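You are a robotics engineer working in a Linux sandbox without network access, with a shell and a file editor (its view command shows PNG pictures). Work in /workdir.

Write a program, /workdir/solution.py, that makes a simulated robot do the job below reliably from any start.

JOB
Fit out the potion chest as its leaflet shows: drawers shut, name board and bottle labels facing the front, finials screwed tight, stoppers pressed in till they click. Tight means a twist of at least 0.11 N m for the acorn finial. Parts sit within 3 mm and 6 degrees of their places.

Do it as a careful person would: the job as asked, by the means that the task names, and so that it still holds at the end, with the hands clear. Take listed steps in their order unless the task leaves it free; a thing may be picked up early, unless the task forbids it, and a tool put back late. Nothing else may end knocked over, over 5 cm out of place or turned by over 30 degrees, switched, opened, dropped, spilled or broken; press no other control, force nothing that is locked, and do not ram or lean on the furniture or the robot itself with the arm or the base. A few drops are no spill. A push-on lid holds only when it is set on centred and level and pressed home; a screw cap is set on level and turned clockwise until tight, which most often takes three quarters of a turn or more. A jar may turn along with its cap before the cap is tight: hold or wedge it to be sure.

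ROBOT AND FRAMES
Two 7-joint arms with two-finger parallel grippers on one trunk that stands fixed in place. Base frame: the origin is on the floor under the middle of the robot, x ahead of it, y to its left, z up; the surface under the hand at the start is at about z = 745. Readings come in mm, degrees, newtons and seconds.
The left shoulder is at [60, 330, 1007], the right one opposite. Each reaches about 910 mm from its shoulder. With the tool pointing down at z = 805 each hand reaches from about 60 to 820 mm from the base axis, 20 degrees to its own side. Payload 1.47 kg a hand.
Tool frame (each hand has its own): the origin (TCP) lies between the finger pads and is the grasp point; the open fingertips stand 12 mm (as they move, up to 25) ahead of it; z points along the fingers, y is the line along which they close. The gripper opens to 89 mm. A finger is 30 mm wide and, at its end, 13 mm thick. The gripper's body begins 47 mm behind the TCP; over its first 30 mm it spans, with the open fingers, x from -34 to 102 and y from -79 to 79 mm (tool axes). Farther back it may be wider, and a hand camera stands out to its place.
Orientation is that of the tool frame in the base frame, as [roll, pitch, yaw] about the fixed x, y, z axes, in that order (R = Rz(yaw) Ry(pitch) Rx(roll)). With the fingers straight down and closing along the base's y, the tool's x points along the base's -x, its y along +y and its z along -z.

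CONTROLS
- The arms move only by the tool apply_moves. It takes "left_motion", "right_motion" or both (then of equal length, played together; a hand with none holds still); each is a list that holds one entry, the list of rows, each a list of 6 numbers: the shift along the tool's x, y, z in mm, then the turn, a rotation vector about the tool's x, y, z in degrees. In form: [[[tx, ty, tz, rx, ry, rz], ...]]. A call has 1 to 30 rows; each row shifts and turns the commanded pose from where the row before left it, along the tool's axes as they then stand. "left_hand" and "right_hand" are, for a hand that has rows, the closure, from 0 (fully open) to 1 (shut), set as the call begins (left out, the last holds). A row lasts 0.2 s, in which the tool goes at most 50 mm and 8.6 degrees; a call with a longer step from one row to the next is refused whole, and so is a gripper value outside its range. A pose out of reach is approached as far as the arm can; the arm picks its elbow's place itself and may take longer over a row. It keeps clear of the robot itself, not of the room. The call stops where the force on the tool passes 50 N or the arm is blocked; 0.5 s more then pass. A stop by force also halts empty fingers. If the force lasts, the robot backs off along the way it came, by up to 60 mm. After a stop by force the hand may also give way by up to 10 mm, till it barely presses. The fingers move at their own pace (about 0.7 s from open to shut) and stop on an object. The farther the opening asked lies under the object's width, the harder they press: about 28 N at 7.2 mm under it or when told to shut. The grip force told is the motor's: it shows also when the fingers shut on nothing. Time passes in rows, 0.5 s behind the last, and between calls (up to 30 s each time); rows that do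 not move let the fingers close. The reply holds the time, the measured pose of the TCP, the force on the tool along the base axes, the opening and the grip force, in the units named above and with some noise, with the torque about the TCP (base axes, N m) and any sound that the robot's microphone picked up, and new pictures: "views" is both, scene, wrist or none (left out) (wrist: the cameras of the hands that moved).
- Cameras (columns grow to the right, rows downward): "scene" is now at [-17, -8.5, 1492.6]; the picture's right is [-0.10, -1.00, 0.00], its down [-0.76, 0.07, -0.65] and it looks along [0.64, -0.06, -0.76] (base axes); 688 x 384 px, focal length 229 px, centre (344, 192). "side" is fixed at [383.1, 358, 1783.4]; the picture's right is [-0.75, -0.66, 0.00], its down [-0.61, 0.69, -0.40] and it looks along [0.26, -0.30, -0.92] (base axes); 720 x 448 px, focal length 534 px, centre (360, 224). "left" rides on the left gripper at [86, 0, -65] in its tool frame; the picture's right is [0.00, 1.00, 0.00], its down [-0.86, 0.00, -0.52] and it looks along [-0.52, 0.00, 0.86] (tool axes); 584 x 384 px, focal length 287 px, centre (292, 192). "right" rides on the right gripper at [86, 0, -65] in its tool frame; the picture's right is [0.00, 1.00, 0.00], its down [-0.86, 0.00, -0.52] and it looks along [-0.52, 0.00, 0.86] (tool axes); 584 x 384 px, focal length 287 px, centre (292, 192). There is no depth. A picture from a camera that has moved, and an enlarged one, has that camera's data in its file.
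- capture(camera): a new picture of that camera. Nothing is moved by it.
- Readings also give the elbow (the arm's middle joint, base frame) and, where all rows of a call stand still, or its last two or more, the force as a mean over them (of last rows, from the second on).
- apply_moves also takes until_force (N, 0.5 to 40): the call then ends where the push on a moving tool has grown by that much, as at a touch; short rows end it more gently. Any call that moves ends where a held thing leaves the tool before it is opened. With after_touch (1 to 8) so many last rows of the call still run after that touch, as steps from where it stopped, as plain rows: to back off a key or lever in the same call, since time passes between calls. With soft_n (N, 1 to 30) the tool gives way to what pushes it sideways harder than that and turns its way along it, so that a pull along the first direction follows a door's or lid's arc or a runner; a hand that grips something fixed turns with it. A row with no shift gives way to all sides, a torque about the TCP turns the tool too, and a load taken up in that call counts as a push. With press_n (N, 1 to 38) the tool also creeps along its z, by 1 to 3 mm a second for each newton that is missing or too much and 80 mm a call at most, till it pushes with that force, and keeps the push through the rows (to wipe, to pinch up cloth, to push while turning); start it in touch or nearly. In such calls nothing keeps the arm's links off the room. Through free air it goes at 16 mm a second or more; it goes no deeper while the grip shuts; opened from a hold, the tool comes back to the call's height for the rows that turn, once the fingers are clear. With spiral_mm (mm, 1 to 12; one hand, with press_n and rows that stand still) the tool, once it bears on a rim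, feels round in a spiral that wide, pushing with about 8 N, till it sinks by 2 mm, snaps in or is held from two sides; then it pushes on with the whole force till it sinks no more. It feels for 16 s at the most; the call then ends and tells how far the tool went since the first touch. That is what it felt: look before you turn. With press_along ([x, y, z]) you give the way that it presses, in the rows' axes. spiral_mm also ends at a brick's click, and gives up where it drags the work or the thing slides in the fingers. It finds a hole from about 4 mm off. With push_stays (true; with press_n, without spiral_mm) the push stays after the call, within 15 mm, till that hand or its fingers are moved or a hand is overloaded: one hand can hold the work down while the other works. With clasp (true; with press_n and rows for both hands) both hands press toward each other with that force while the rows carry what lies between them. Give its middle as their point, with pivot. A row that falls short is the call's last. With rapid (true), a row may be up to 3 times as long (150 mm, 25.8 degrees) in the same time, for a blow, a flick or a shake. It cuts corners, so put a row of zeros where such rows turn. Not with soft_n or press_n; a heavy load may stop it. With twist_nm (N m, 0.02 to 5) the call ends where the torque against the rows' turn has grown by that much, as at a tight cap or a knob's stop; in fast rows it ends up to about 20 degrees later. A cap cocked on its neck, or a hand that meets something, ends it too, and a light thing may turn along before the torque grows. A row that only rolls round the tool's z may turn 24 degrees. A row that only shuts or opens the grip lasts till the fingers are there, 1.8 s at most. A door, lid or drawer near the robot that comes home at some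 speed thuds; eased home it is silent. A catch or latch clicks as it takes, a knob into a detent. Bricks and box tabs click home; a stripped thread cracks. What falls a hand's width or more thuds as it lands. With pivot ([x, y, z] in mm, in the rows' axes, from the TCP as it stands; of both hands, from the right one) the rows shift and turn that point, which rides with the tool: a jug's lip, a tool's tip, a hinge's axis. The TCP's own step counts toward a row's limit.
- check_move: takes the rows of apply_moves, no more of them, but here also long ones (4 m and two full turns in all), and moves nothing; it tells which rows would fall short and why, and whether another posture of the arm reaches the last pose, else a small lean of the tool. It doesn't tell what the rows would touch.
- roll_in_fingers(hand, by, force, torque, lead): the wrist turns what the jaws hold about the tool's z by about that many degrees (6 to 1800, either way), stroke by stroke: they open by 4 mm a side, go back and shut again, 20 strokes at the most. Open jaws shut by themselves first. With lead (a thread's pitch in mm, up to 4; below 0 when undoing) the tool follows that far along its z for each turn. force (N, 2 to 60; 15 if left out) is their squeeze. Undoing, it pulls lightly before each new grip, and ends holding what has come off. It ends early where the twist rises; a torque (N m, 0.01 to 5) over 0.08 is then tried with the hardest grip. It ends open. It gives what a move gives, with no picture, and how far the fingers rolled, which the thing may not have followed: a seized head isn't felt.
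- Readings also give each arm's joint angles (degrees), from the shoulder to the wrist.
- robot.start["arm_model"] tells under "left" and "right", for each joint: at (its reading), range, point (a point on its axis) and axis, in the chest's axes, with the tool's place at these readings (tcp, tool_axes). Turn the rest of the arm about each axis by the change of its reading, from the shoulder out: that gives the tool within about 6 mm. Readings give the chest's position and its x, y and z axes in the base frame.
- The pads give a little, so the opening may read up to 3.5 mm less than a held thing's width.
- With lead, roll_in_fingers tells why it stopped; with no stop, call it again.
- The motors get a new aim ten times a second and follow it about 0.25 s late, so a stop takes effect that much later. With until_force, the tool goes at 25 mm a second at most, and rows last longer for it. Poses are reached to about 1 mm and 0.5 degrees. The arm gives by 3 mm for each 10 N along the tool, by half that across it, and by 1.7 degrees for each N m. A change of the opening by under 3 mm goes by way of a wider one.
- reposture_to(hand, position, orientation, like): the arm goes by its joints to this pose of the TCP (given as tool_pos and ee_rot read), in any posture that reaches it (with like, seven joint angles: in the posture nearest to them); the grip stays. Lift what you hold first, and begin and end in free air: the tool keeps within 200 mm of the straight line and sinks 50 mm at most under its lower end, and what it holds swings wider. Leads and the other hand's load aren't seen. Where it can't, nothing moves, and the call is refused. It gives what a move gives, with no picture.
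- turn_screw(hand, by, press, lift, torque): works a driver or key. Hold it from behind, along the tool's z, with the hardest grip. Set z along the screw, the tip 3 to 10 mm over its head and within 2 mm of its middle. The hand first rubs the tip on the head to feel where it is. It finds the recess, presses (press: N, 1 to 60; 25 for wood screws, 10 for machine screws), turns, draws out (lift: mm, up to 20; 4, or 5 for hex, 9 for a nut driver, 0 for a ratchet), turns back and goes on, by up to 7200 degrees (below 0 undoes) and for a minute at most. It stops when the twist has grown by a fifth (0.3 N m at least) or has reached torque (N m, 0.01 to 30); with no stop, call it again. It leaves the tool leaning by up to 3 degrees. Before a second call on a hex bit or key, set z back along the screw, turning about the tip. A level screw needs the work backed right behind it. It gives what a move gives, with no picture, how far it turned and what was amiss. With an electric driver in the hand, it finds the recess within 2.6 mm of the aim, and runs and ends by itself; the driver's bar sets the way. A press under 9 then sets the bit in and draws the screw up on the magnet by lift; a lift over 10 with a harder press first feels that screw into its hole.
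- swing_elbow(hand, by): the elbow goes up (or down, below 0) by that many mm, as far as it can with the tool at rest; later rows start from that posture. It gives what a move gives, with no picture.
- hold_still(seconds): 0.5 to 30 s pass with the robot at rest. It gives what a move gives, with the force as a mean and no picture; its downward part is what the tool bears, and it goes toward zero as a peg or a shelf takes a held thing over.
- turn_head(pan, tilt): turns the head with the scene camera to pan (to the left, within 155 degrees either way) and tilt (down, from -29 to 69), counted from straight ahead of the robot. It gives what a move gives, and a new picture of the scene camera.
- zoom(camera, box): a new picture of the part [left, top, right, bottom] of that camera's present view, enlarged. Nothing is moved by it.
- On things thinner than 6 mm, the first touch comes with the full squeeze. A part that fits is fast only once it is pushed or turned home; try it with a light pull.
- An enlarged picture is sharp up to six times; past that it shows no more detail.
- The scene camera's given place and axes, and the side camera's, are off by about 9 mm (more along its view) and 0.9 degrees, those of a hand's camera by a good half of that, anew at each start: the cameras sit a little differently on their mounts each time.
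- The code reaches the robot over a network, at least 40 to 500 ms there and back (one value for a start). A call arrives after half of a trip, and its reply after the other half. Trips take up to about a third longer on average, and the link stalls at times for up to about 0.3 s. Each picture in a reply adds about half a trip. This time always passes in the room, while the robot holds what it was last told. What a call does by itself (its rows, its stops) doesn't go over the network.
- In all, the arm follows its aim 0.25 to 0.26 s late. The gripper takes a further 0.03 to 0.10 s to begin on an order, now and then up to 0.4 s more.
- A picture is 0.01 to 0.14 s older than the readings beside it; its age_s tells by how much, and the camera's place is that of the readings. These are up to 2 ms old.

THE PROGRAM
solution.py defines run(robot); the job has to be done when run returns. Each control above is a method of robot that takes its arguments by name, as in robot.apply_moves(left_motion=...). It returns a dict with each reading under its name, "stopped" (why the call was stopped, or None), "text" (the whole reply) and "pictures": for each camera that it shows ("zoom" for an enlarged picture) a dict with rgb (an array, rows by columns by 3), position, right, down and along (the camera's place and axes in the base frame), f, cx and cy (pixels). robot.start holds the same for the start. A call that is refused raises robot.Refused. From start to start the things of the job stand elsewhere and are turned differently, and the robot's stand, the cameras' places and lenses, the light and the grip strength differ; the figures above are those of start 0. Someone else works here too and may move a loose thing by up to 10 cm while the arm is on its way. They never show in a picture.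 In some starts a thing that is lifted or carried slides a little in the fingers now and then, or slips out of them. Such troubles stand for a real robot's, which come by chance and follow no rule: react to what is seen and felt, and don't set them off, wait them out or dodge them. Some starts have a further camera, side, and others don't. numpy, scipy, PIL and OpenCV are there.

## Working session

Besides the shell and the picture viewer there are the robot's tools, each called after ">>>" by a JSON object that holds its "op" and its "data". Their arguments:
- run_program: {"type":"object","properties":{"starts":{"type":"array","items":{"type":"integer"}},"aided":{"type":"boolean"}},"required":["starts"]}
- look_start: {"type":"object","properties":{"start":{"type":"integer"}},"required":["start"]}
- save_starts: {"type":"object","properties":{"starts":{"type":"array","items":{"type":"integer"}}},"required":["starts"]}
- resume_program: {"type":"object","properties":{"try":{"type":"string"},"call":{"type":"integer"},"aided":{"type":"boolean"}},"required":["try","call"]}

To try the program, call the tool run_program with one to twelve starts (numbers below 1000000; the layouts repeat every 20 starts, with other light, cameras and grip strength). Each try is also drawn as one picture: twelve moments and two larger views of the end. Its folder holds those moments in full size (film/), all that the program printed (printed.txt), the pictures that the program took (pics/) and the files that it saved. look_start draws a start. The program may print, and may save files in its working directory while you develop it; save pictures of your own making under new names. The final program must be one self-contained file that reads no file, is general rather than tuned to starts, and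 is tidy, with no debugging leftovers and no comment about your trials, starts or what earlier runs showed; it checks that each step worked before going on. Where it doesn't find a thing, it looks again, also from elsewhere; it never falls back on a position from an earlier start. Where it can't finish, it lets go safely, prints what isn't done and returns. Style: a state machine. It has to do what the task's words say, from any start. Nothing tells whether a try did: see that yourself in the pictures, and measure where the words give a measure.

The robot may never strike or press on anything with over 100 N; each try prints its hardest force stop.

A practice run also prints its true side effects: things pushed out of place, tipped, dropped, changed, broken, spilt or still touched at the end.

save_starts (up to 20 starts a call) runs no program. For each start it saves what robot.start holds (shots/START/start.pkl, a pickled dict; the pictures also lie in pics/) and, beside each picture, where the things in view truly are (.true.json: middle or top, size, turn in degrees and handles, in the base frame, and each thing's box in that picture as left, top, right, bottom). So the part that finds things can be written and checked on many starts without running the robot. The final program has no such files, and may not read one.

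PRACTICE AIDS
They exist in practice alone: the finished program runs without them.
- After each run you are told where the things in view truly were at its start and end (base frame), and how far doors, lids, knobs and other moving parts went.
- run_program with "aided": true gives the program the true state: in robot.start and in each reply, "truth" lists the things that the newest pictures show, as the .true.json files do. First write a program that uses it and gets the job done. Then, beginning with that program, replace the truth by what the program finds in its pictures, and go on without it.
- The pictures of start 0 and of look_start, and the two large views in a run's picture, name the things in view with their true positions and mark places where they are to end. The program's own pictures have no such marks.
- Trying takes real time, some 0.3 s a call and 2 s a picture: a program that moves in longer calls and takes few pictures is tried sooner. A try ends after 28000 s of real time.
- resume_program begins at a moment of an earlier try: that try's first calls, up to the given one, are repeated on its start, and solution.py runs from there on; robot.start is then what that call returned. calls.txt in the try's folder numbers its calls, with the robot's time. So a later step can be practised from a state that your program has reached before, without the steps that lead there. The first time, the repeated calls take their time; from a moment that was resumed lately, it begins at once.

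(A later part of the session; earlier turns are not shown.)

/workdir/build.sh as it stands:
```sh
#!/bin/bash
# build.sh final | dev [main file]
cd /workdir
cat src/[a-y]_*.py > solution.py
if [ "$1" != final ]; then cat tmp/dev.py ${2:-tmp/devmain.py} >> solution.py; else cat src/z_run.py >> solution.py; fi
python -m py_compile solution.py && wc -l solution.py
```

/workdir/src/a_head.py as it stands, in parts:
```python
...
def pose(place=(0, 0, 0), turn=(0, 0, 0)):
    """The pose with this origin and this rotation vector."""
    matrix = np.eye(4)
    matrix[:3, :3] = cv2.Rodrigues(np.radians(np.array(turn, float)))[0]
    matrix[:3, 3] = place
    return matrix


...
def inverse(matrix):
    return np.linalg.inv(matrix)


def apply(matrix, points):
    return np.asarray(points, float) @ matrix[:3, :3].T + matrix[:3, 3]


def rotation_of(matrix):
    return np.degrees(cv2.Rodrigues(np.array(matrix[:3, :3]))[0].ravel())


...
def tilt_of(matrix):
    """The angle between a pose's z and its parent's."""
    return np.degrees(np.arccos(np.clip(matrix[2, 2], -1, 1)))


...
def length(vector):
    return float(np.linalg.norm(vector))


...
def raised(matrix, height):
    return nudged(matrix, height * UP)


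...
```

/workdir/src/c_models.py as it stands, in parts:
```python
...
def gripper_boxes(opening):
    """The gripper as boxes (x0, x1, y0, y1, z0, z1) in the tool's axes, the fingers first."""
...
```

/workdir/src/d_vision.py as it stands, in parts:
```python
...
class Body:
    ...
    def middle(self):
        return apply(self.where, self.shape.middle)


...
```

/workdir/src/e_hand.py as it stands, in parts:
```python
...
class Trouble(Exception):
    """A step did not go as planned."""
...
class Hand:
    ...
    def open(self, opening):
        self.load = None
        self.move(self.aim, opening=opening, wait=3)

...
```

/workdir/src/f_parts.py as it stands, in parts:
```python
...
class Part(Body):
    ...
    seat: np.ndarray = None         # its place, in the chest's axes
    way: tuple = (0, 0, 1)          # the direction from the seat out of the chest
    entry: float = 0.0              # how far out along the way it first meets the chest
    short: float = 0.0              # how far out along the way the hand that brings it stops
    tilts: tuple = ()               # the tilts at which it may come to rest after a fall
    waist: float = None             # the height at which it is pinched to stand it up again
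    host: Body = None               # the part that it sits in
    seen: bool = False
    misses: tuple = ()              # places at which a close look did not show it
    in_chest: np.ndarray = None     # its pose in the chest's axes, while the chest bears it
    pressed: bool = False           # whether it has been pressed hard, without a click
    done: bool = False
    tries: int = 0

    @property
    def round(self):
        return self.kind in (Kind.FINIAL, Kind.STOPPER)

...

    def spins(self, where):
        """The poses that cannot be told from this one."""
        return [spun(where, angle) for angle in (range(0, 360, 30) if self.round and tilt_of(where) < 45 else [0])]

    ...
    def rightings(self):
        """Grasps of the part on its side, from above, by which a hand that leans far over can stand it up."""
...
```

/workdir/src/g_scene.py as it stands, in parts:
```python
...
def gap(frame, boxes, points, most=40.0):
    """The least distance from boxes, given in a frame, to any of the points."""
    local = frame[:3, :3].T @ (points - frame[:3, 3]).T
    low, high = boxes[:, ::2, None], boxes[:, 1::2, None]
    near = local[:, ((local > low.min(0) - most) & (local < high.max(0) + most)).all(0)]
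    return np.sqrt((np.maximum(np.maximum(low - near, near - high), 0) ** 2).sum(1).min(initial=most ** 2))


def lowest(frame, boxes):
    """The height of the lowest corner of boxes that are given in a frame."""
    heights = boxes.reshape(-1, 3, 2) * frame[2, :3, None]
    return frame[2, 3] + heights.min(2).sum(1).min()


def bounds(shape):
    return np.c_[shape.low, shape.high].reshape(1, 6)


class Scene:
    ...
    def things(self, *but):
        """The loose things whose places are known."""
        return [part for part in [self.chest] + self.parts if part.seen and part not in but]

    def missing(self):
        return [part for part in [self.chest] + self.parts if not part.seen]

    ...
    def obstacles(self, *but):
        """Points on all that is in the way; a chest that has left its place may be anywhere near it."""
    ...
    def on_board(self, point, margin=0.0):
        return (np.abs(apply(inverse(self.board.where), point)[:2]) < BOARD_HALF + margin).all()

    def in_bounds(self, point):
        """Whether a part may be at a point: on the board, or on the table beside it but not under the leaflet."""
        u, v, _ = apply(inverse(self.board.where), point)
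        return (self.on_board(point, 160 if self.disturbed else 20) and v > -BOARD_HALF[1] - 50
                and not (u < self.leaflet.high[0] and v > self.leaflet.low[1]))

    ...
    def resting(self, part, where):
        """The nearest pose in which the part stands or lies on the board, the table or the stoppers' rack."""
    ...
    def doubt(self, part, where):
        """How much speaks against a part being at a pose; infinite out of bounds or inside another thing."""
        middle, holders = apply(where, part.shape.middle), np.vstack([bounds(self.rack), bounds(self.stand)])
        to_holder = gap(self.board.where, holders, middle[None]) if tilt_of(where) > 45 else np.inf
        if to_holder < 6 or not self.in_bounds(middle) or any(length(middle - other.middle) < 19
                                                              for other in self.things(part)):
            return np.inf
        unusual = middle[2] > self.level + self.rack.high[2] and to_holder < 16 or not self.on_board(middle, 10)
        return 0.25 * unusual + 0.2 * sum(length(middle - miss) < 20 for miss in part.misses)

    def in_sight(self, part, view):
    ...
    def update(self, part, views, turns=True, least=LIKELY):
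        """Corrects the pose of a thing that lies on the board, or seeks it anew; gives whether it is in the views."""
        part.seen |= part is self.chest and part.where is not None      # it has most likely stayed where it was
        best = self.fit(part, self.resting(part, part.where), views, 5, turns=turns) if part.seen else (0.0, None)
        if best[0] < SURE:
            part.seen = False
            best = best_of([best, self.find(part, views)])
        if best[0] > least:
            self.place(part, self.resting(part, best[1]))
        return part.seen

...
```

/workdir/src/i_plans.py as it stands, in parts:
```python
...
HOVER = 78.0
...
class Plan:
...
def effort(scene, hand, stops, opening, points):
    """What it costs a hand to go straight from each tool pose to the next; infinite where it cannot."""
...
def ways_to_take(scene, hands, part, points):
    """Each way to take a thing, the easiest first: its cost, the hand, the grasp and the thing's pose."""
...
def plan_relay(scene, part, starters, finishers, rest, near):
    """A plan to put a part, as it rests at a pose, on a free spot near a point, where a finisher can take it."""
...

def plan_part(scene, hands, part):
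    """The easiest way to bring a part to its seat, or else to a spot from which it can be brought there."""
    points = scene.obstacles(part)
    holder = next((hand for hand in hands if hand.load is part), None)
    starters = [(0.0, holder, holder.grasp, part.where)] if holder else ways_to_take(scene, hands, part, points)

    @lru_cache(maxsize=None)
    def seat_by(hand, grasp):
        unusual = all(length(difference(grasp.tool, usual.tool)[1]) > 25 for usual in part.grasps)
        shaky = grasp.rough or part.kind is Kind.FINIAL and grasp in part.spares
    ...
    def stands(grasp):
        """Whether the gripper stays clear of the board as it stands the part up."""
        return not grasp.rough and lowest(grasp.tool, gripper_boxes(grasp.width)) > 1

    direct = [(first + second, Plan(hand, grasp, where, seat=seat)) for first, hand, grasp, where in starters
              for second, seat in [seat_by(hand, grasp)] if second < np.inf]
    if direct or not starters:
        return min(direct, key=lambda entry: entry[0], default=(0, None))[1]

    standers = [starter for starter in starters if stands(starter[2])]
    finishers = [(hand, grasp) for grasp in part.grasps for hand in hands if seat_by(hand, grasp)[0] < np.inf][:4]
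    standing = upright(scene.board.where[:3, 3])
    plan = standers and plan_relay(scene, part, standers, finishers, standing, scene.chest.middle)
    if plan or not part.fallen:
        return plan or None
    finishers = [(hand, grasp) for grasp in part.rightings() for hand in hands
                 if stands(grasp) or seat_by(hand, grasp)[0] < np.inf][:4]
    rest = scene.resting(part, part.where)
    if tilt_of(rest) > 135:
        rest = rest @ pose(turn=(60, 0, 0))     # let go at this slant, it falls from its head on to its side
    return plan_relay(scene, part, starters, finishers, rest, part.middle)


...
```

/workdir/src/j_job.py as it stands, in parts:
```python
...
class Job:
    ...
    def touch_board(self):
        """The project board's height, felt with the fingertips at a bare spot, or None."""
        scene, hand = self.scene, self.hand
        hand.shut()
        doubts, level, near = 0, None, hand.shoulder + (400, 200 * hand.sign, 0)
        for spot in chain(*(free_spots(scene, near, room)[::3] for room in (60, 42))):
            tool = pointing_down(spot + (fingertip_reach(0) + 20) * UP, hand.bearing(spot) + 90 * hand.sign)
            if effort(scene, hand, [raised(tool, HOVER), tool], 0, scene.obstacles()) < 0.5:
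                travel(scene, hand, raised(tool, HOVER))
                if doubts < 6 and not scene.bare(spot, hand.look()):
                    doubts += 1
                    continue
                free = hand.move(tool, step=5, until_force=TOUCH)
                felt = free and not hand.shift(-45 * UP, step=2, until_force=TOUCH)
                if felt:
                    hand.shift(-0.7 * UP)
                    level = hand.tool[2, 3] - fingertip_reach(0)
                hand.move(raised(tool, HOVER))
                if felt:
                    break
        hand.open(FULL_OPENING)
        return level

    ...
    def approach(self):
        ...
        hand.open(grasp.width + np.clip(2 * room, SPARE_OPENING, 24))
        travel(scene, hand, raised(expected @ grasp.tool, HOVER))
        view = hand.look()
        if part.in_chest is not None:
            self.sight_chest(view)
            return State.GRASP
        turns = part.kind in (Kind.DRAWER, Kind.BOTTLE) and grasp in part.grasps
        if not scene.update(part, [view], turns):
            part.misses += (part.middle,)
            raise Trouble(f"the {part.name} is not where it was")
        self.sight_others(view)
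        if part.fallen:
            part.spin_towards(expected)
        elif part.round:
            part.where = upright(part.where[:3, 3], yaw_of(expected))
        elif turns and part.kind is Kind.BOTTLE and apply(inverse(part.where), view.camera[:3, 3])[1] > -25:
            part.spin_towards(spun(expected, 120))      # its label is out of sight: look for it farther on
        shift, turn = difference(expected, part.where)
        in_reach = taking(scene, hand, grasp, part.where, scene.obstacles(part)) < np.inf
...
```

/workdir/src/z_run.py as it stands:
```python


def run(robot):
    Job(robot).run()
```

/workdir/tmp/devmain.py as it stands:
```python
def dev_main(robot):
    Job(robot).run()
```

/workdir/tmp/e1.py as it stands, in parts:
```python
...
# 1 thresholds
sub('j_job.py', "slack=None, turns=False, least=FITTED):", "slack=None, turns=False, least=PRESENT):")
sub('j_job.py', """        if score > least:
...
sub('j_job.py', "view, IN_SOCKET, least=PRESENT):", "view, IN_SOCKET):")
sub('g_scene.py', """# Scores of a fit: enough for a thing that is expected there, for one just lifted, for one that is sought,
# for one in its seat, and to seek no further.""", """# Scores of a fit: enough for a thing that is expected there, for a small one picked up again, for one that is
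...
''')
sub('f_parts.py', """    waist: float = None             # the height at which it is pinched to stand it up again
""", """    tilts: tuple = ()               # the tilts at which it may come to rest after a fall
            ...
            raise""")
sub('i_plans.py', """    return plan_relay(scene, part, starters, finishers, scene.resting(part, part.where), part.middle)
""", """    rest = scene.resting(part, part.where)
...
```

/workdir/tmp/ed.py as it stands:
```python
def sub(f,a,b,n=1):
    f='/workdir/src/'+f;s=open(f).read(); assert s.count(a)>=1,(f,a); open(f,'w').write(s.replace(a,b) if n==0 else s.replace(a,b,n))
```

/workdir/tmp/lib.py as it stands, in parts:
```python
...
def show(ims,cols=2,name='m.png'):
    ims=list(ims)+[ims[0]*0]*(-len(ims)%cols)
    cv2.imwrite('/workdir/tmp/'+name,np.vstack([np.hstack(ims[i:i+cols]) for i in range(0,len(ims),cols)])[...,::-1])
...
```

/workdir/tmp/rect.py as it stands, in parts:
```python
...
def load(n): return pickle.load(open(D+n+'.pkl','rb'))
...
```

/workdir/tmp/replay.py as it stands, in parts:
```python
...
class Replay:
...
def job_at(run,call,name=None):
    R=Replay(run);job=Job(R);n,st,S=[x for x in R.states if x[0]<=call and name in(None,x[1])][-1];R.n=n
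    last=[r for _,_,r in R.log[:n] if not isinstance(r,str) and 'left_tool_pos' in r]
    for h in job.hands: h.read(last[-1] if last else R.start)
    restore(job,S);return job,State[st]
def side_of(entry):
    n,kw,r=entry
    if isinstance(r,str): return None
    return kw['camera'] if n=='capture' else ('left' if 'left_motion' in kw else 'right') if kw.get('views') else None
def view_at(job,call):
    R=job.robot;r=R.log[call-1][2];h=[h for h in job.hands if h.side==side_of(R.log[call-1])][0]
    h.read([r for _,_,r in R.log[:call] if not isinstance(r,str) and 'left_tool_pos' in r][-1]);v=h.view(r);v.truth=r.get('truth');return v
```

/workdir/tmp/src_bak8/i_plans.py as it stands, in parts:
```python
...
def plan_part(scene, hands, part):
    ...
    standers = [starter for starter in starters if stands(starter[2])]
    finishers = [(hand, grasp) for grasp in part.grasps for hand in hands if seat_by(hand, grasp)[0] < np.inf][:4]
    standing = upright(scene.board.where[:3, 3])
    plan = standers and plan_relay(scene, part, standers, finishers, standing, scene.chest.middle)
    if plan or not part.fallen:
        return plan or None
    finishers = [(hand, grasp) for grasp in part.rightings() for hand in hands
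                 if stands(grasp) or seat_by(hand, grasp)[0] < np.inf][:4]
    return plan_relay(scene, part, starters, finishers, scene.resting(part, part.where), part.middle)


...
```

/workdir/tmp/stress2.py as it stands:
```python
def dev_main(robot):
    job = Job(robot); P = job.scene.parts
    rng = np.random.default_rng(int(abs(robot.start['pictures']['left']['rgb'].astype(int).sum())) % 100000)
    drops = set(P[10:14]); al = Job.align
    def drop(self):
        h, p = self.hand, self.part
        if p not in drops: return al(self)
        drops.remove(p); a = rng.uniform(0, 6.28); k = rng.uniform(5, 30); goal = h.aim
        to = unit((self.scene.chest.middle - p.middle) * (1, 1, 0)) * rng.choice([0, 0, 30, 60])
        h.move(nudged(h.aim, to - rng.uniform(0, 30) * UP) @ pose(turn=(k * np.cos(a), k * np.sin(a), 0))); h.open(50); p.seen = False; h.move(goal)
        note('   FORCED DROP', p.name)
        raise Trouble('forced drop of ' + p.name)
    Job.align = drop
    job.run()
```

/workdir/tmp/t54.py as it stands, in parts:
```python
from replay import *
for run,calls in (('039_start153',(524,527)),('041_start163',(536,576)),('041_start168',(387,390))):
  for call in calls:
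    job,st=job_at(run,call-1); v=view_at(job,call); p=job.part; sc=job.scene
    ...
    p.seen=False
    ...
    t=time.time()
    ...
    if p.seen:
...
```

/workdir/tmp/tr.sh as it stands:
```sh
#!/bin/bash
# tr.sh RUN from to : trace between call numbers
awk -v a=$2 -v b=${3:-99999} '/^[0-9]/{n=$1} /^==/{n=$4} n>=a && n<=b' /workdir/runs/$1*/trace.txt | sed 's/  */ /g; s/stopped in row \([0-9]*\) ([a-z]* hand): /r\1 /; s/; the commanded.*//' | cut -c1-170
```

```bash
cd /workdir/tmp; for r in 041_start169 038_start148 041_start163 039_start150; do ./tr.sh $r 5 28 | grep -A1 "TOUCH"; done; grep -h "true-est" ../runs/041_start168/trace.txt | sed 's/  */ /g' | head -12; python - <<'EOF'
import pickle
for r in ('041_start168','038_start148'):
    s,l=pickle.load(open(f'/workdir/runs/{r}/log.pkl','rb'))
    print(s['chest position'],s['left_tool_pos'],[(t['name'],t.get('centre'),t.get('top')) for t in s.get('truth',[]) if 'board' in t['name'] or 'table' in t['name']])
    print(s['arm_model']['left']['tcp'],s['arm_model']['left']['at'])
s,l=pickle.load(open(f'/workdir/runs/041_start168/log.pkl','rb'))
print(l[10][2]['text'][:900])
EOF
```

```text
11 35s apply l [445.9 -92.3 778.4] F [ 0.1 -1.1 0.7] w 0.0 J7 -88.5 3.0 ['r12 TOUCH
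12 36s apply l [446.5 -93.1 778.4] F [-2. 0.2 2.4] w 0.0 J7 -88.6 
--
22 60s apply r [ 447.2 -132. 778.4] F [-0.2 0.3 -0.8] w 0.0 J7 -86.6 3.0 ['r12 TOUCH
23 60s apply r [ 447.2 -132. 778.4] F [0.1 0.4 0.8] w 0.0 J7 -86.6 
11 36s apply l [392.1 37.1 778.4] F [-0.4 1.2 0.4] w 0.0 J7 -89.8 3.0 ['r12 TOUCH
12 37s apply l [392.6 37. 778.3] F [-0.5 0.8 2.8] w 0.0 J7 -89.8 
--
22 57s apply r [ 412.4 -123.4 778.5] F [ 0.5 -0.2 1.6] w 0.0 J7 -89.9 3.0 ['r11 TOUCH
23 58s apply r [ 412.2 -123.2 778.5] F [1.2 0.2 0.7] w 0.0 J7 -89.9 
11 42s apply l [ 450.6 -184.2 778.3] F [ 0. -0.1 0.6] w 0.0 J7 -89.6 3.0 ['r12 TOUCH
12 43s apply l [ 450.5 -184.4 778.3] F [0.6 0.6 2.1] w 0.0 J7 -89.6 
--
21 68s apply r [ 450.2 -184.3 778.5] F [-0.4 0.4 0.5] w 0.0 J7 -87.2 3.0 ['r12 TOUCH
22 69s apply r [ 451.3 -184.4 778.2] F [-0.5 0.4 3.4] w 0.0 J7 -87.2 
14 54s apply l [537.9 5.6 778.5] F [0.6 0.3 0.7] w 0.3 J7 -89.2 3.0 ['r12 TOUCH
15 54s apply l [538.1 5.5 778.5] F [-0.7 -0.3 3. ] w 0.3 J7 -89.1 
--
24 77s apply r [ 534.9 -134.6 778.4] F [0.2 0.5 0. ] w 0.1 J7 -89.7 3.0 ['r11 TOUCH
25 78s apply r [ 535. -134.7 778.4] F [0.3 0. 1.2] w 0.1 J7 -89.7 
 hold [0.29 0.51 0.01] [-0.01 0.04 0.06] true-est [0.58 0.53 7.03] 0 0
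 hold [-0.03 -0.02 0.01] [-0.01 0.1 0.08] true-est [1.28 0.3 7.62] 0 0
 hold [-0.04 -0.01 0. ] [-0.01 0.13 0.01] true-est [ 1.19 -0.04 6.96] 0 0
 hold [-0.28 -0.46 0.01] [-0.01 0.13 -0.01] true-est [1.36 0.14 7.08] 0 0
 hold [ 0.42 -0.03 -0. ] [-0.03 -0.14 0.1 ] true-est [0.39 0.19 6.73] 0 0
 hold [-0.6 0.03 0. ] [-0. 0.38 -0.11] true-est [1.59 0.45 6.82] 0 1
 hold [ 0.89 0.16 -0.02] [ 0.01 0.23 -0.13] true-est [-0.73 0.51 6.88] 0 0
 hold [-0.02 -0. -0.02] [ 0.01 0.11 -0.09] true-est [-0.8 -0.08 7.29] 0 1
 hold [-0.83 0.02 -0.02] [-0.01 0.22 0.04] true-est [0.27 0.2 6.82] 0 0
 hold [ 0. 0.29 -0. ] [-0.1 0. -0.23] true-est [0.47 0.03 6.38] 0 0
 hold [ 0.99 -0. -1.56] [0. 0.24 0. ] true-est [-0.71 -0.29 8.15] 0 0
 hold [-0. 0.08 -0. ] [-0.02 0. 0.04] true-est [-0.71 -0.37 8.15] 0 0
[0.0, 0.1, 1006.9] [351.7, 172.3, 1114.5] [('potions name board', [552.0, 210.0, 783.0], None), ('chest project board', [417.0, 60.0, 755.0], None)]
[351.7, 172.2, 107.4] [68.92, -32.62, -28.06, 118.15, -14.69, 91.26, -135.56]
[0.2, 0.0, 1007.2] [415.5, 204.4, 1052.5] [('potions name board', [552.0, 210.0, 783.0], None), ('chest project board', [417.0, 60.0, 755.0], None)]
[415.3, 204.4, 45.6] [84.28, -35.01, -49.18, 121.43, -25.93, 83.83, -136.19]
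time: 32.7
left_tool_pos: [419.1, 26.4, 784.9]
left_ee_rot: [179.9, 0.0, -130.2]
left_wrist_force: [-1.1, -0.1, 0.0]
left_wrist_torque: [-0.03, -0.06, 0.03]
left_grip_width: 0.0
left_finger_force: 16.5
left_joint angles: [37.8, 17.4, 2.4, 128.3, -1.3, 34.5, -89.0]
left_elbow: [167.5, 243.6, 1271.2]
right_tool_pos: [330.2, -490.2, 1097.2]
right_ee_rot: [179.9, -0.1, 100.0]
right_wrist_force: [-0.6, 0.1, -0.3]
right_wrist_torque: [0.01, -0.02, 0.0]
right_grip_width: 88.9
right_finger_force: 0.0
right_joint angles: [-30.4, -31.5, -0.3, 124.4, 0.0, 87.0, -130.5]
right_elbow: [-33.4, -276.8, 1285.3]
left joints allow a turn about the tool's z of: [130.0, -310.0]
chest position: [0.0, 0.1, 1006.9]
chest axes: [[1.0, 0.0, 0.0], [0.0, 1.0, 0.0], [0.0, 0.0, 1.0]]
head pan, tilt: [13.2, 58.3]
stopped in row 8 (left hand): the force on the tool changed by as much as was asked; the commanded pose no
```

```bash
cd /workdir/tmp; cat pic.py; python - <<'EOF'
from replay import *
ims=[]
for run,calls in (('041_start168',(9,20)),('038_start148',(9,20))):
    R=Replay(run)
    for c in calls:
        r=R.log[c-1][2]; k=side_of(R.log[c-1]); p=r['pictures'][k]
        print(run,c,k,p['f'],p['cx'],p['cy'],p['position'],r[k+'_tool_pos'],r[k+'_grip_width'])
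        ims.append(p['rgb'])
show(ims,2,'pic.png')
EOF
```

```text
"pic.py RUN call call ... -> tmp/pic.png"
from replay import *
R=Replay(sys.argv[1]); ims=[]
for c in sys.argv[2:]:
    r=R.log[int(c)-1][2]; p=list(r['pictures'].values())[0]; im=np.ascontiguousarray(p['rgb'][...,::-1]); im=cv2.resize(im,(584,384))
    cv2.putText(im,c,(5,20),0,0.7,(0,0,255),2); ims.append(im)
while len(ims)%2: ims.append(ims[0]*0)
cv2.imwrite('/workdir/tmp/pic.png',np.vstack([np.hstack(ims[i:i+2]) for i in range(0,len(ims),2)]))
041_start168 9 left 287.1 292.0 192.0 [361.9 -40.2 940.7] [418.4, 26.8, 876.1] 0.0
041_start168 20 right 287.1 292.0 192.0 [372.6 -20.8 941.4] [419.9, -93.1, 876.1] 0.0
038_start148 9 left 287.1 292.0 192.0 [336.6 -29.  941. ] [393.0, 37.1, 876.4] 0.0
038_start148 20 right 287.1 292.0 192.0 [368.5 -48.7 941.9] [412.0, -123.0, 876.5] 0.0
```

View /workdir/tmp/pic.png

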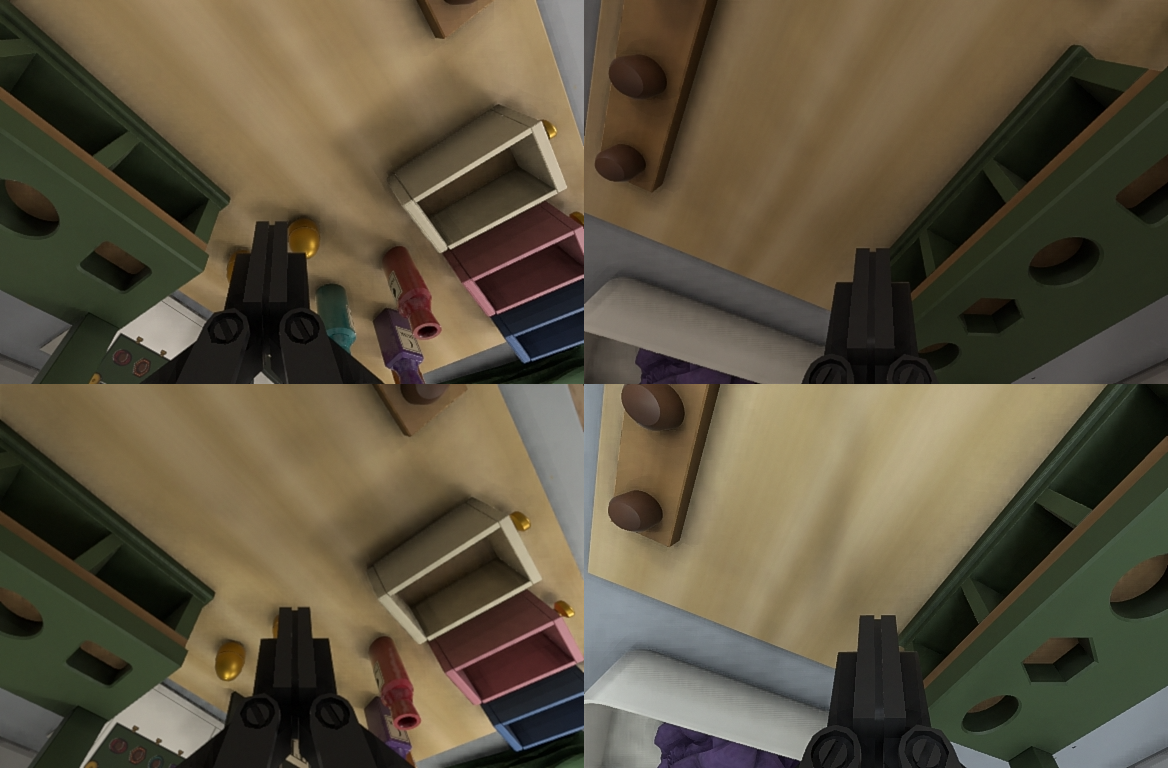

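```bash
cd /workdir/tmp; cat > t55.py <<'EOF'
from replay import *
import collections
C=collections.defaultdict(list)
for d in sorted(glob.glob('/workdir/runs/0[2-4]*')):
    try: start,log=pickle.load(open(d+'/log.pkl','rb')); S=pickle.load(open(d+'/states.pkl','rb'))
    except Exception: continue
    if len(S)<2 or S[0][1]!='SURVEY': continue
    B=S[-1][2]['board']
    for i,(n,kw,r) in enumerate(log[:S[1][0]]):
        if isinstance(r,dict) and r.get('stopped'):
            k='left' if 'left_motion' in kw else 'right'
            p=np.array(r[k+'_tool_pos']); u=apply(inverse(B),p)
            C[(round(u[1]/10)*10)].append((round(p[2],1),round(u[0]),round(u[1],1),os.path.basename(d)[-3:]))
for v in sorted(C):
    z=np.array([e[0] for e in C[v]]); print(v,len(z),np.median(z),[e for e in C[v] if abs(e[0]-778.4)>0.7])
print([ (e[1],e[2]) for e in C[0]][:40])
s,l=pickle.load(open('/workdir/runs/041_start168/log.pkl','rb'))
print([k for k in s if k not in('pictures',)])
print(s['text'][:1500])
EOF
python t55.py | sed 's/np.float64//g'
```

```text
-120 1 816.4 [((816.4), -59, (-119.8), 't47')]
-100 1 816.2 [((816.2), -59, (-99.9), 't47')]
-80 1 816.1 [((816.1), -59, (-79.9), 't47')]
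-40 28 778.4 [((780.5), -18, (-40.3), 't47')]
-30 17 778.4 []
-20 71 778.4 []
-10 19 778.4 []
0 9 778.5 [((784.3), 47, (-0.3), '154'), ((784.9), 35, (3.2), '168'), ((785.0), 155, (4.6), '168')]
[(52, (-2.4)), (219, (4.3)), (45, (-0.5)), (166, (0.2)), (184, (-4.1)), (47, (-0.3)), (-224, (4.2)), (35, (3.2)), (155, (4.6))]
['stopped', 'text', 'time', 'left_tool_pos', 'left_ee_rot', 'left_wrist_force', 'left_wrist_torque', 'left_grip_width', 'left_finger_force', 'left_joint angles', 'left_elbow', 'right_tool_pos', 'right_ee_rot', 'right_wrist_force', 'right_wrist_torque', 'right_grip_width', 'right_finger_force', 'right_joint angles', 'right_elbow', 'chest position', 'chest axes', 'head pan, tilt', 'truth', 'arm_model']
time: 0.0
left_tool_pos: [351.7, 172.3, 1114.5]
left_ee_rot: [180.0, 0.0, 180.0]
left_wrist_force: [-0.4, 0.5, -0.3]
left_wrist_torque: [-0.04, 0.01, 0.0]
left_grip_width: 88.8
left_finger_force: 0.1
left_joint angles: [68.9, -32.6, -28.1, 118.2, -14.7, 91.3, -135.6]
left_elbow: [38.5, 450.5, 1275.5]
right_tool_pos: [454.1, -89.6, 1047.2]
right_ee_rot: [180.0, 0.0, 180.0]
right_wrist_force: [0.6, 0.1, -0.1]
right_wrist_torque: [0.01, 0.02, 0.0]
right_grip_width: 88.9
right_finger_force: 0.0
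right_joint angles: [27.1, -3.5, 4.1, 107.7, 0.3, 75.9, -148.9]
right_elbow: [89.3, -309.5, 1303.7]
chest position: [0.0, 0.1, 1006.9]
chest axes: [[1.0, 0.0004, 0.0], [-0.0004, 1.0, 0.0], [0.0, 0.0, 1.0]]
head pan, tilt: [13.2, 58.3]
```

```bash
cd /workdir/tmp; cat > e2.py <<'EOF'
from ed import sub
sub('j_job.py', """        doubts, level, near = 0, None, hand.shoulder + (400, 200 * hand.sign, 0)
""", """        doubts, level, near, points = 0, None, hand.shoulder + (400, 200 * hand.sign, 0), scene.obstacles()
""")
sub('j_job.py', """            if effort(scene, hand, [raised(tool, HOVER), tool], 0, scene.obstacles()) < 0.5:
""", """            only_tips = gap(raised(tool, -30), gripper_boxes(0)[2:], points) > 15
            if only_tips and effort(scene, hand, [raised(tool, HOVER), tool], 0, points) < 0.5:
""")
sub('g_scene.py', """        middle, holders = apply(where, part.shape.middle), np.vstack([bounds(self.rack), bounds(self.stand)])
        to_holder = gap(self.board.where, holders, middle[None]) if tilt_of(where) > 45 else np.inf
        if to_holder < 6 or not self.in_bounds(middle) or any(length(middle - other.middle) < 19
                                                              for other in self.things(part)):
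            return np.inf
        unusual = middle[2] > self.level + self.rack.high[2] and to_holder < 16 or not self.on_board(middle, 10)
        return 0.25 * unusual + 0.2 * sum(length(middle - miss) < 20 for miss in part.misses)
""", """        middle, holders = apply(where, part.shape.middle), np.vstack([bounds(self.rack), bounds(self.stand)])
        if (not self.in_bounds(middle) or any(length(middle - other.middle) < 19 for other in self.things(part))
                or tilt_of(where) > 45 and gap(self.board.where, holders, middle[None]) < 6):
            return np.inf
        misses = sum(length(middle - miss) < 20 for miss in part.misses)
        return 0.2 * min(misses + (not self.on_board(middle, 10)), 2)
""")
sub('f_parts.py', """    misses: tuple = ()              # places at which a close look did not show it
""", """    misses: tuple = ()              # places at which it was sought in vain
""")
sub('f_parts.py', """    def spins(self, where):
""", """    def missed(self, reason):
        \"\"\"Notes that the part is not where it was taken to be; gives the trouble to raise.\"\"\"
        self.seen, self.misses = False, self.misses + (self.middle,)
        return Trouble(reason)

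    def spins(self, where):
""")
sub('j_job.py', """            part.misses += (part.middle,)
            raise Trouble(f"the {part.name} is not where it was")
""", """            raise part.missed(f"the {part.name} is not where it was")
""")
sub('j_job.py', """            part.seen = False
            raise Trouble(f"the {part.name} is not between the fingers")
""", """            raise part.missed(f"the {part.name} is not between the fingers")
""")
sub('j_job.py', """            part.seen = False
            raise Trouble(f"the fingers did not shut on the {part.name} as they should")
""", """            raise part.missed(f"the fingers did not shut on the {part.name} as they should")
""")
EOF
python e2.py; cat > t56.py <<'EOF'
from replay import *
job,st=job_at('041_start168',389); v=view_at(job,390); sc=job.scene; p=sc.missing()[0]
sc.update(p,[v]); pts=sc.obstacles(p)
t=time.time(); W=ways_to_take(sc,job.hands,p,pts); print(len(W),time.time()-t)
for w in W[:14]: print(round(w[0],2),w[1].side,w[2].rough,round(180-tilt_of(w[3]@w[2].tool)),round(w[2].width,1),np.round(rotation_of(w[2].tool)))
rest=sc.resting(p,p.where)@pose(turn=(60,0,0)); print(rest, apply(rest,p.shape.corners)[:,2].min()-sc.level)
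for w in W[:40]:
    tool=rest@w[2].tool; print(round(180-tilt_of(tool)),round(lowest(tool,gripper_boxes(w[2].width+8))-sc.level,1),end=' | ')
print()
for g in p.rightings():
    tool=rest@g.tool; print(round(g.lean),round(180-tilt_of(tool)),round(lowest(tool,gripper_boxes(g.width+8))-sc.level,1),round(lowest(g.tool, gripper_boxes(g.width))),end=' | ')
EOF
python t56.py
```

```text
61 3.021287202835083
1.29 right True 18 21.3 [-5. 18. -1.]
1.3 left True 18 21.3 [ 28.   8. 177.]
1.32 left True 34 21.3 [ 52.   7. 171.]
1.33 left True 18 21.3 [-5. 18. -1.]
1.34 left True 0 21.3 [  0.   8. 180.]
1.35 right True 34 21.3 [ 52.   7. 171.]
1.4 left True 0 20.9 [-5.  3. 60.]
1.41 right True 0 21.1 [ -5.  -1. -30.]
1.43 right True 0 20.9 [-5.  3. 60.]
1.44 right True 0 20.9 [  -3.   -5. -120.]
1.45 right True 18 20.9 [ -22.  -16. -119.]
1.45 left True 0 21.1 [ -2.   7. 150.]
1.46 left True 0 21.3 [  0.   8. 180.]
1.46 left True 0 21.1 [ -5.  -1. -30.]
[[  0.98   0.09  -0.2  391.56]
 [  0.22  -0.41   0.88 -88.18]
 [  0.    -0.91  -0.42 787.36]
 [  0.     0.     0.     1.  ]] 8.465366669900732
62 -28.0 | 62 -28.0 | 66 -31.4 | 62 -28.0 | 60 -27.2 | 66 -31.4 | 60 -37.2 | 60 -20.8 | 60 -37.2 | 60 -7.6 | 45 -6.9 | 60 -20.8 | 60 -27.2 | 60 -20.8 | 66 -31.4 | 62 -28.0 | 60 -27.2 | 70 -31.2 | 62 -28.0 | 45 -6.9 | 70 -28.0 | 52 -12.0 | 66 -31.4 | 52 -12.0 | 60 -20.8 | 52 -12.0 | 33 -5.0 | 60 -27.2 | 52 -12.0 | 45 -6.9 | 70 -28.0 | 60 -32.0 | 60 -23.8 | 60 -32.0 | 60 -12.9 | 60 -42.5 | 60 -20.8 | 60 -17.8 | 60 -23.8 | 60 -42.5 | 
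80 35 5.5 -21 | 80 35 5.5 -79 | 70 45 -5.7 -1 | 70 45 5.9 -61 | 90 25 4.9 -39 | 90 25 4.9 -94 | 60 55 -27.1 4 | 60 55 6.1 -39 | 
```

```bash
cd /workdir/tmp; cat > e3.py <<'EOF'
from ed import sub
sub('i_plans.py', """    rest = scene.resting(part, part.where)
    if tilt_of(rest) > 135:
        rest = rest @ pose(turn=(60, 0, 0))     # let go at this slant, it falls from its head on to its side
    return plan_relay(scene, part, starters, finishers, rest, part.middle)
""", """    return plan_relay(scene, part, starters, finishers, scene.resting(part, part.where), part.middle)
""")
sub('i_plans.py', """def plan_part(scene, hands, part):
""", '''def plan_tipping(scene, part, starters):
    """A plan to let go of a part that stands on its head at such a slant that it falls on its side."""
    slant = pose(turn=(0, 60, 0))
    way = max(starters[:12], key=lambda way: tilt_of(way[3] @ way[2].tool @ slant))
    _, hand, grasp, where = way
    rest = raised(where @ grasp.tool @ slant @ inverse(grasp.tool), 20)
    return plan_relay(scene, part, [way], [(hand, grasp)], rest, part.middle)


def plan_part(scene, hands, part):
''')
sub('i_plans.py', """    standers = [starter for starter in starters if stands(starter[2])]
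""", """    if tilt_of(part.where) > 135 and not holder:
        return plan_tipping(scene, part, starters)
    standers = [starter for starter in starters if stands(starter[2])]
""")
EOF
python e3.py; python t54.py; sed -n '/^def plan_tipping/,/^def plan_aside/p' ../src/i_plans.py
```

```text
039_start153 524 SEARCH red bottle's stopper [([331.0, -347.0, 777.0], 90)]
    0 1.17 (array([ 330.07, -348.89,  769.9 ]), array([0., 0., 1.]))
    90 1.49 (array([ 331.33, -346.6 ,  776.55]), array([-0.65, -0.76,  0.  ]))
    62 1.25 (array([ 327.95, -352.01,  776.78]), array([0.36, 0.81, 0.47]))
    175 0.0 None
   3.6 True [ 331.33 -346.6   776.55] 90
   plan 2.7 ('right', 60, False, False, None)
039_start153 527 APPROACH red bottle's stopper [([331.0, -347.0, 777.0], 90)]
    0 1.02 (array([ 326.76, -350.04,  769.9 ]), array([-0.,  0.,  1.]))
    90 1.33 (array([ 330.63, -346.4 ,  776.55]), array([-0.61, -0.79,  0.  ]))
    62 1.09 (array([ 330.66, -346.62,  776.78]), array([-0.37, -0.8 ,  0.47]))
    175 0.0 None
   3.3 True [ 330.63 -346.4   776.55] 90
   plan 3.2 ('right', 60, False, False, None)
041_start163 536 APPROACH orange bottle's stopper [([451.0, -308.0, 765.0], 62)]
    0 0.92 (array([ 450.32, -307.59,  767.31]), array([-0.,  0.,  1.]))
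    90 0.97 (array([ 450.63, -307.88,  764.46]), array([-1.  , -0.01,  0.  ]))
    62 1.25 (array([ 450.85, -307.83,  764.69]), array([-0.88,  0.01,  0.47]))
    175 0.0 None
   3.5 True [ 450.85 -307.83  764.69] 62
   plan 1.5 ('right', 60, False, False, None)
041_start163 576 APPROACH orange bottle's stopper [([451.0, -308.0, 765.0], 62)]
    0 0.93 (array([ 450.48, -307.24,  767.31]), array([-0.,  0.,  1.]))
    90 0.91 (array([ 450.76, -307.54,  764.46]), array([-1.  , -0.04,  0.  ]))
    62 1.29 (array([ 451.07, -307.49,  764.69]), array([-0.88, -0.  ,  0.47]))
    175 0.0 None
   3.7 True [ 451.07 -307.49  764.69] 62
   plan 1.5 ('right', 60, False, False, None)
041_start168 387 SEARCH purple bottle's stopper [([393.0, -86.0, 768.0], 163)]
    0 0.0 None
    90 0.0 None
    62 0.89 (array([389.79, -85.98, 771.26]), array([-0.88, -0.06,  0.47]))
    175 1.07 (array([390.6 , -85.6 , 774.11]), array([-0.02,  0.09, -1.  ]))
   6.9 True [390.6  -85.6  774.11] 175
   plan 3.8 ('left', 146, True, True, (array([394.33, -67.29, 806.36]), 120, 26))
041_start168 390 SEARCH purple bottle's stopper [([393.0, -86.0, 768.0], 163)]
    0 0.0 None
    90 0.86 (array([393.93, -88.26, 771.03]), array([-0.94,  0.34, -0.  ]))
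    62 0.81 (array([391.33, -87.18, 771.26]), array([-0.79,  0.39,  0.47]))
    175 0.99 (array([391.31, -87.05, 774.11]), array([-0.02,  0.09, -1.  ]))
   6.1 True [391.31 -87.05 774.11] 175
   plan 4.6 ('left', 146, True, True, (array([394.07, -67.32, 806.36]), 120, 26))
def plan_tipping(scene, part, starters):
    """A plan to let go of a part that stands on its head at such a slant that it falls on its side."""
    slant = pose(turn=(0, 60, 0))
    way = max(starters[:12], key=lambda way: tilt_of(way[3] @ way[2].tool @ slant))
    _, hand, grasp, where = way
    rest = raised(where @ grasp.tool @ slant @ inverse(grasp.tool), 20)
    return plan_relay(scene, part, [way], [(hand, grasp)], rest, part.middle)


def plan_part(scene, hands, part):
    """The easiest way to bring a part to its seat, or else to a spot from which it can be brought there."""
    points = scene.obstacles(part)
    holder = next((hand for hand in hands if hand.load is part), None)
    starters = [(0.0, holder, holder.grasp, part.where)] if holder else ways_to_take(scene, hands, part, points)

    @lru_cache(maxsize=None)
    def seat_by(hand, grasp):
        unusual = all(length(difference(grasp.tool, usual.tool)[1]) > 25 for usual in part.grasps)
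        shaky = grasp.rough or part.kind is Kind.FINIAL and grasp in part.spares
        if shaky or unusual and part.kind is not Kind.STOPPER:
            return np.inf, None
        return easiest(part.seats, lambda seat: seating(scene, hand, grasp, part, seat, points))

    def stands(grasp):
        """Whether the gripper stays clear of the board as it stands the part up."""
        return not grasp.rough and lowest(grasp.tool, gripper_boxes(grasp.width)) > 1

    direct = [(first + second, Plan(hand, grasp, where, seat=seat)) for first, hand, grasp, where in starters
              for second, seat in [seat_by(hand, grasp)] if second < np.inf]
    if direct or not starters:
        return min(direct, key=lambda entry: entry[0], default=(0, None))[1]

    if tilt_of(part.where) > 135 and not holder:
        return plan_tipping(scene, part, starters)
    standers = [starter for starter in starters if stands(starter[2])]
    finishers = [(hand, grasp) for grasp in part.grasps for hand in hands if seat_by(hand, grasp)[0] < np.inf][:4]
    standing = upright(scene.board.where[:3, 3])
    plan = standers and plan_relay(scene, part, standers, finishers, standing, scene.chest.middle)
    if plan or not part.fallen:
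        return plan or None
    finishers = [(hand, grasp) for grasp in part.rightings() for hand in hands
                 if stands(grasp) or seat_by(hand, grasp)[0] < np.inf][:4]
    return plan_relay(scene, part, starters, finishers, scene.resting(part, part.where), part.middle)


def plan_aside(scene, hands, part):
```

```bash
cd /workdir; awk 'length>120{print FILENAME": "FNR}' src/*.py; ./build.sh dev tmp/stress2.py
```

```text
2351 solution.py
```

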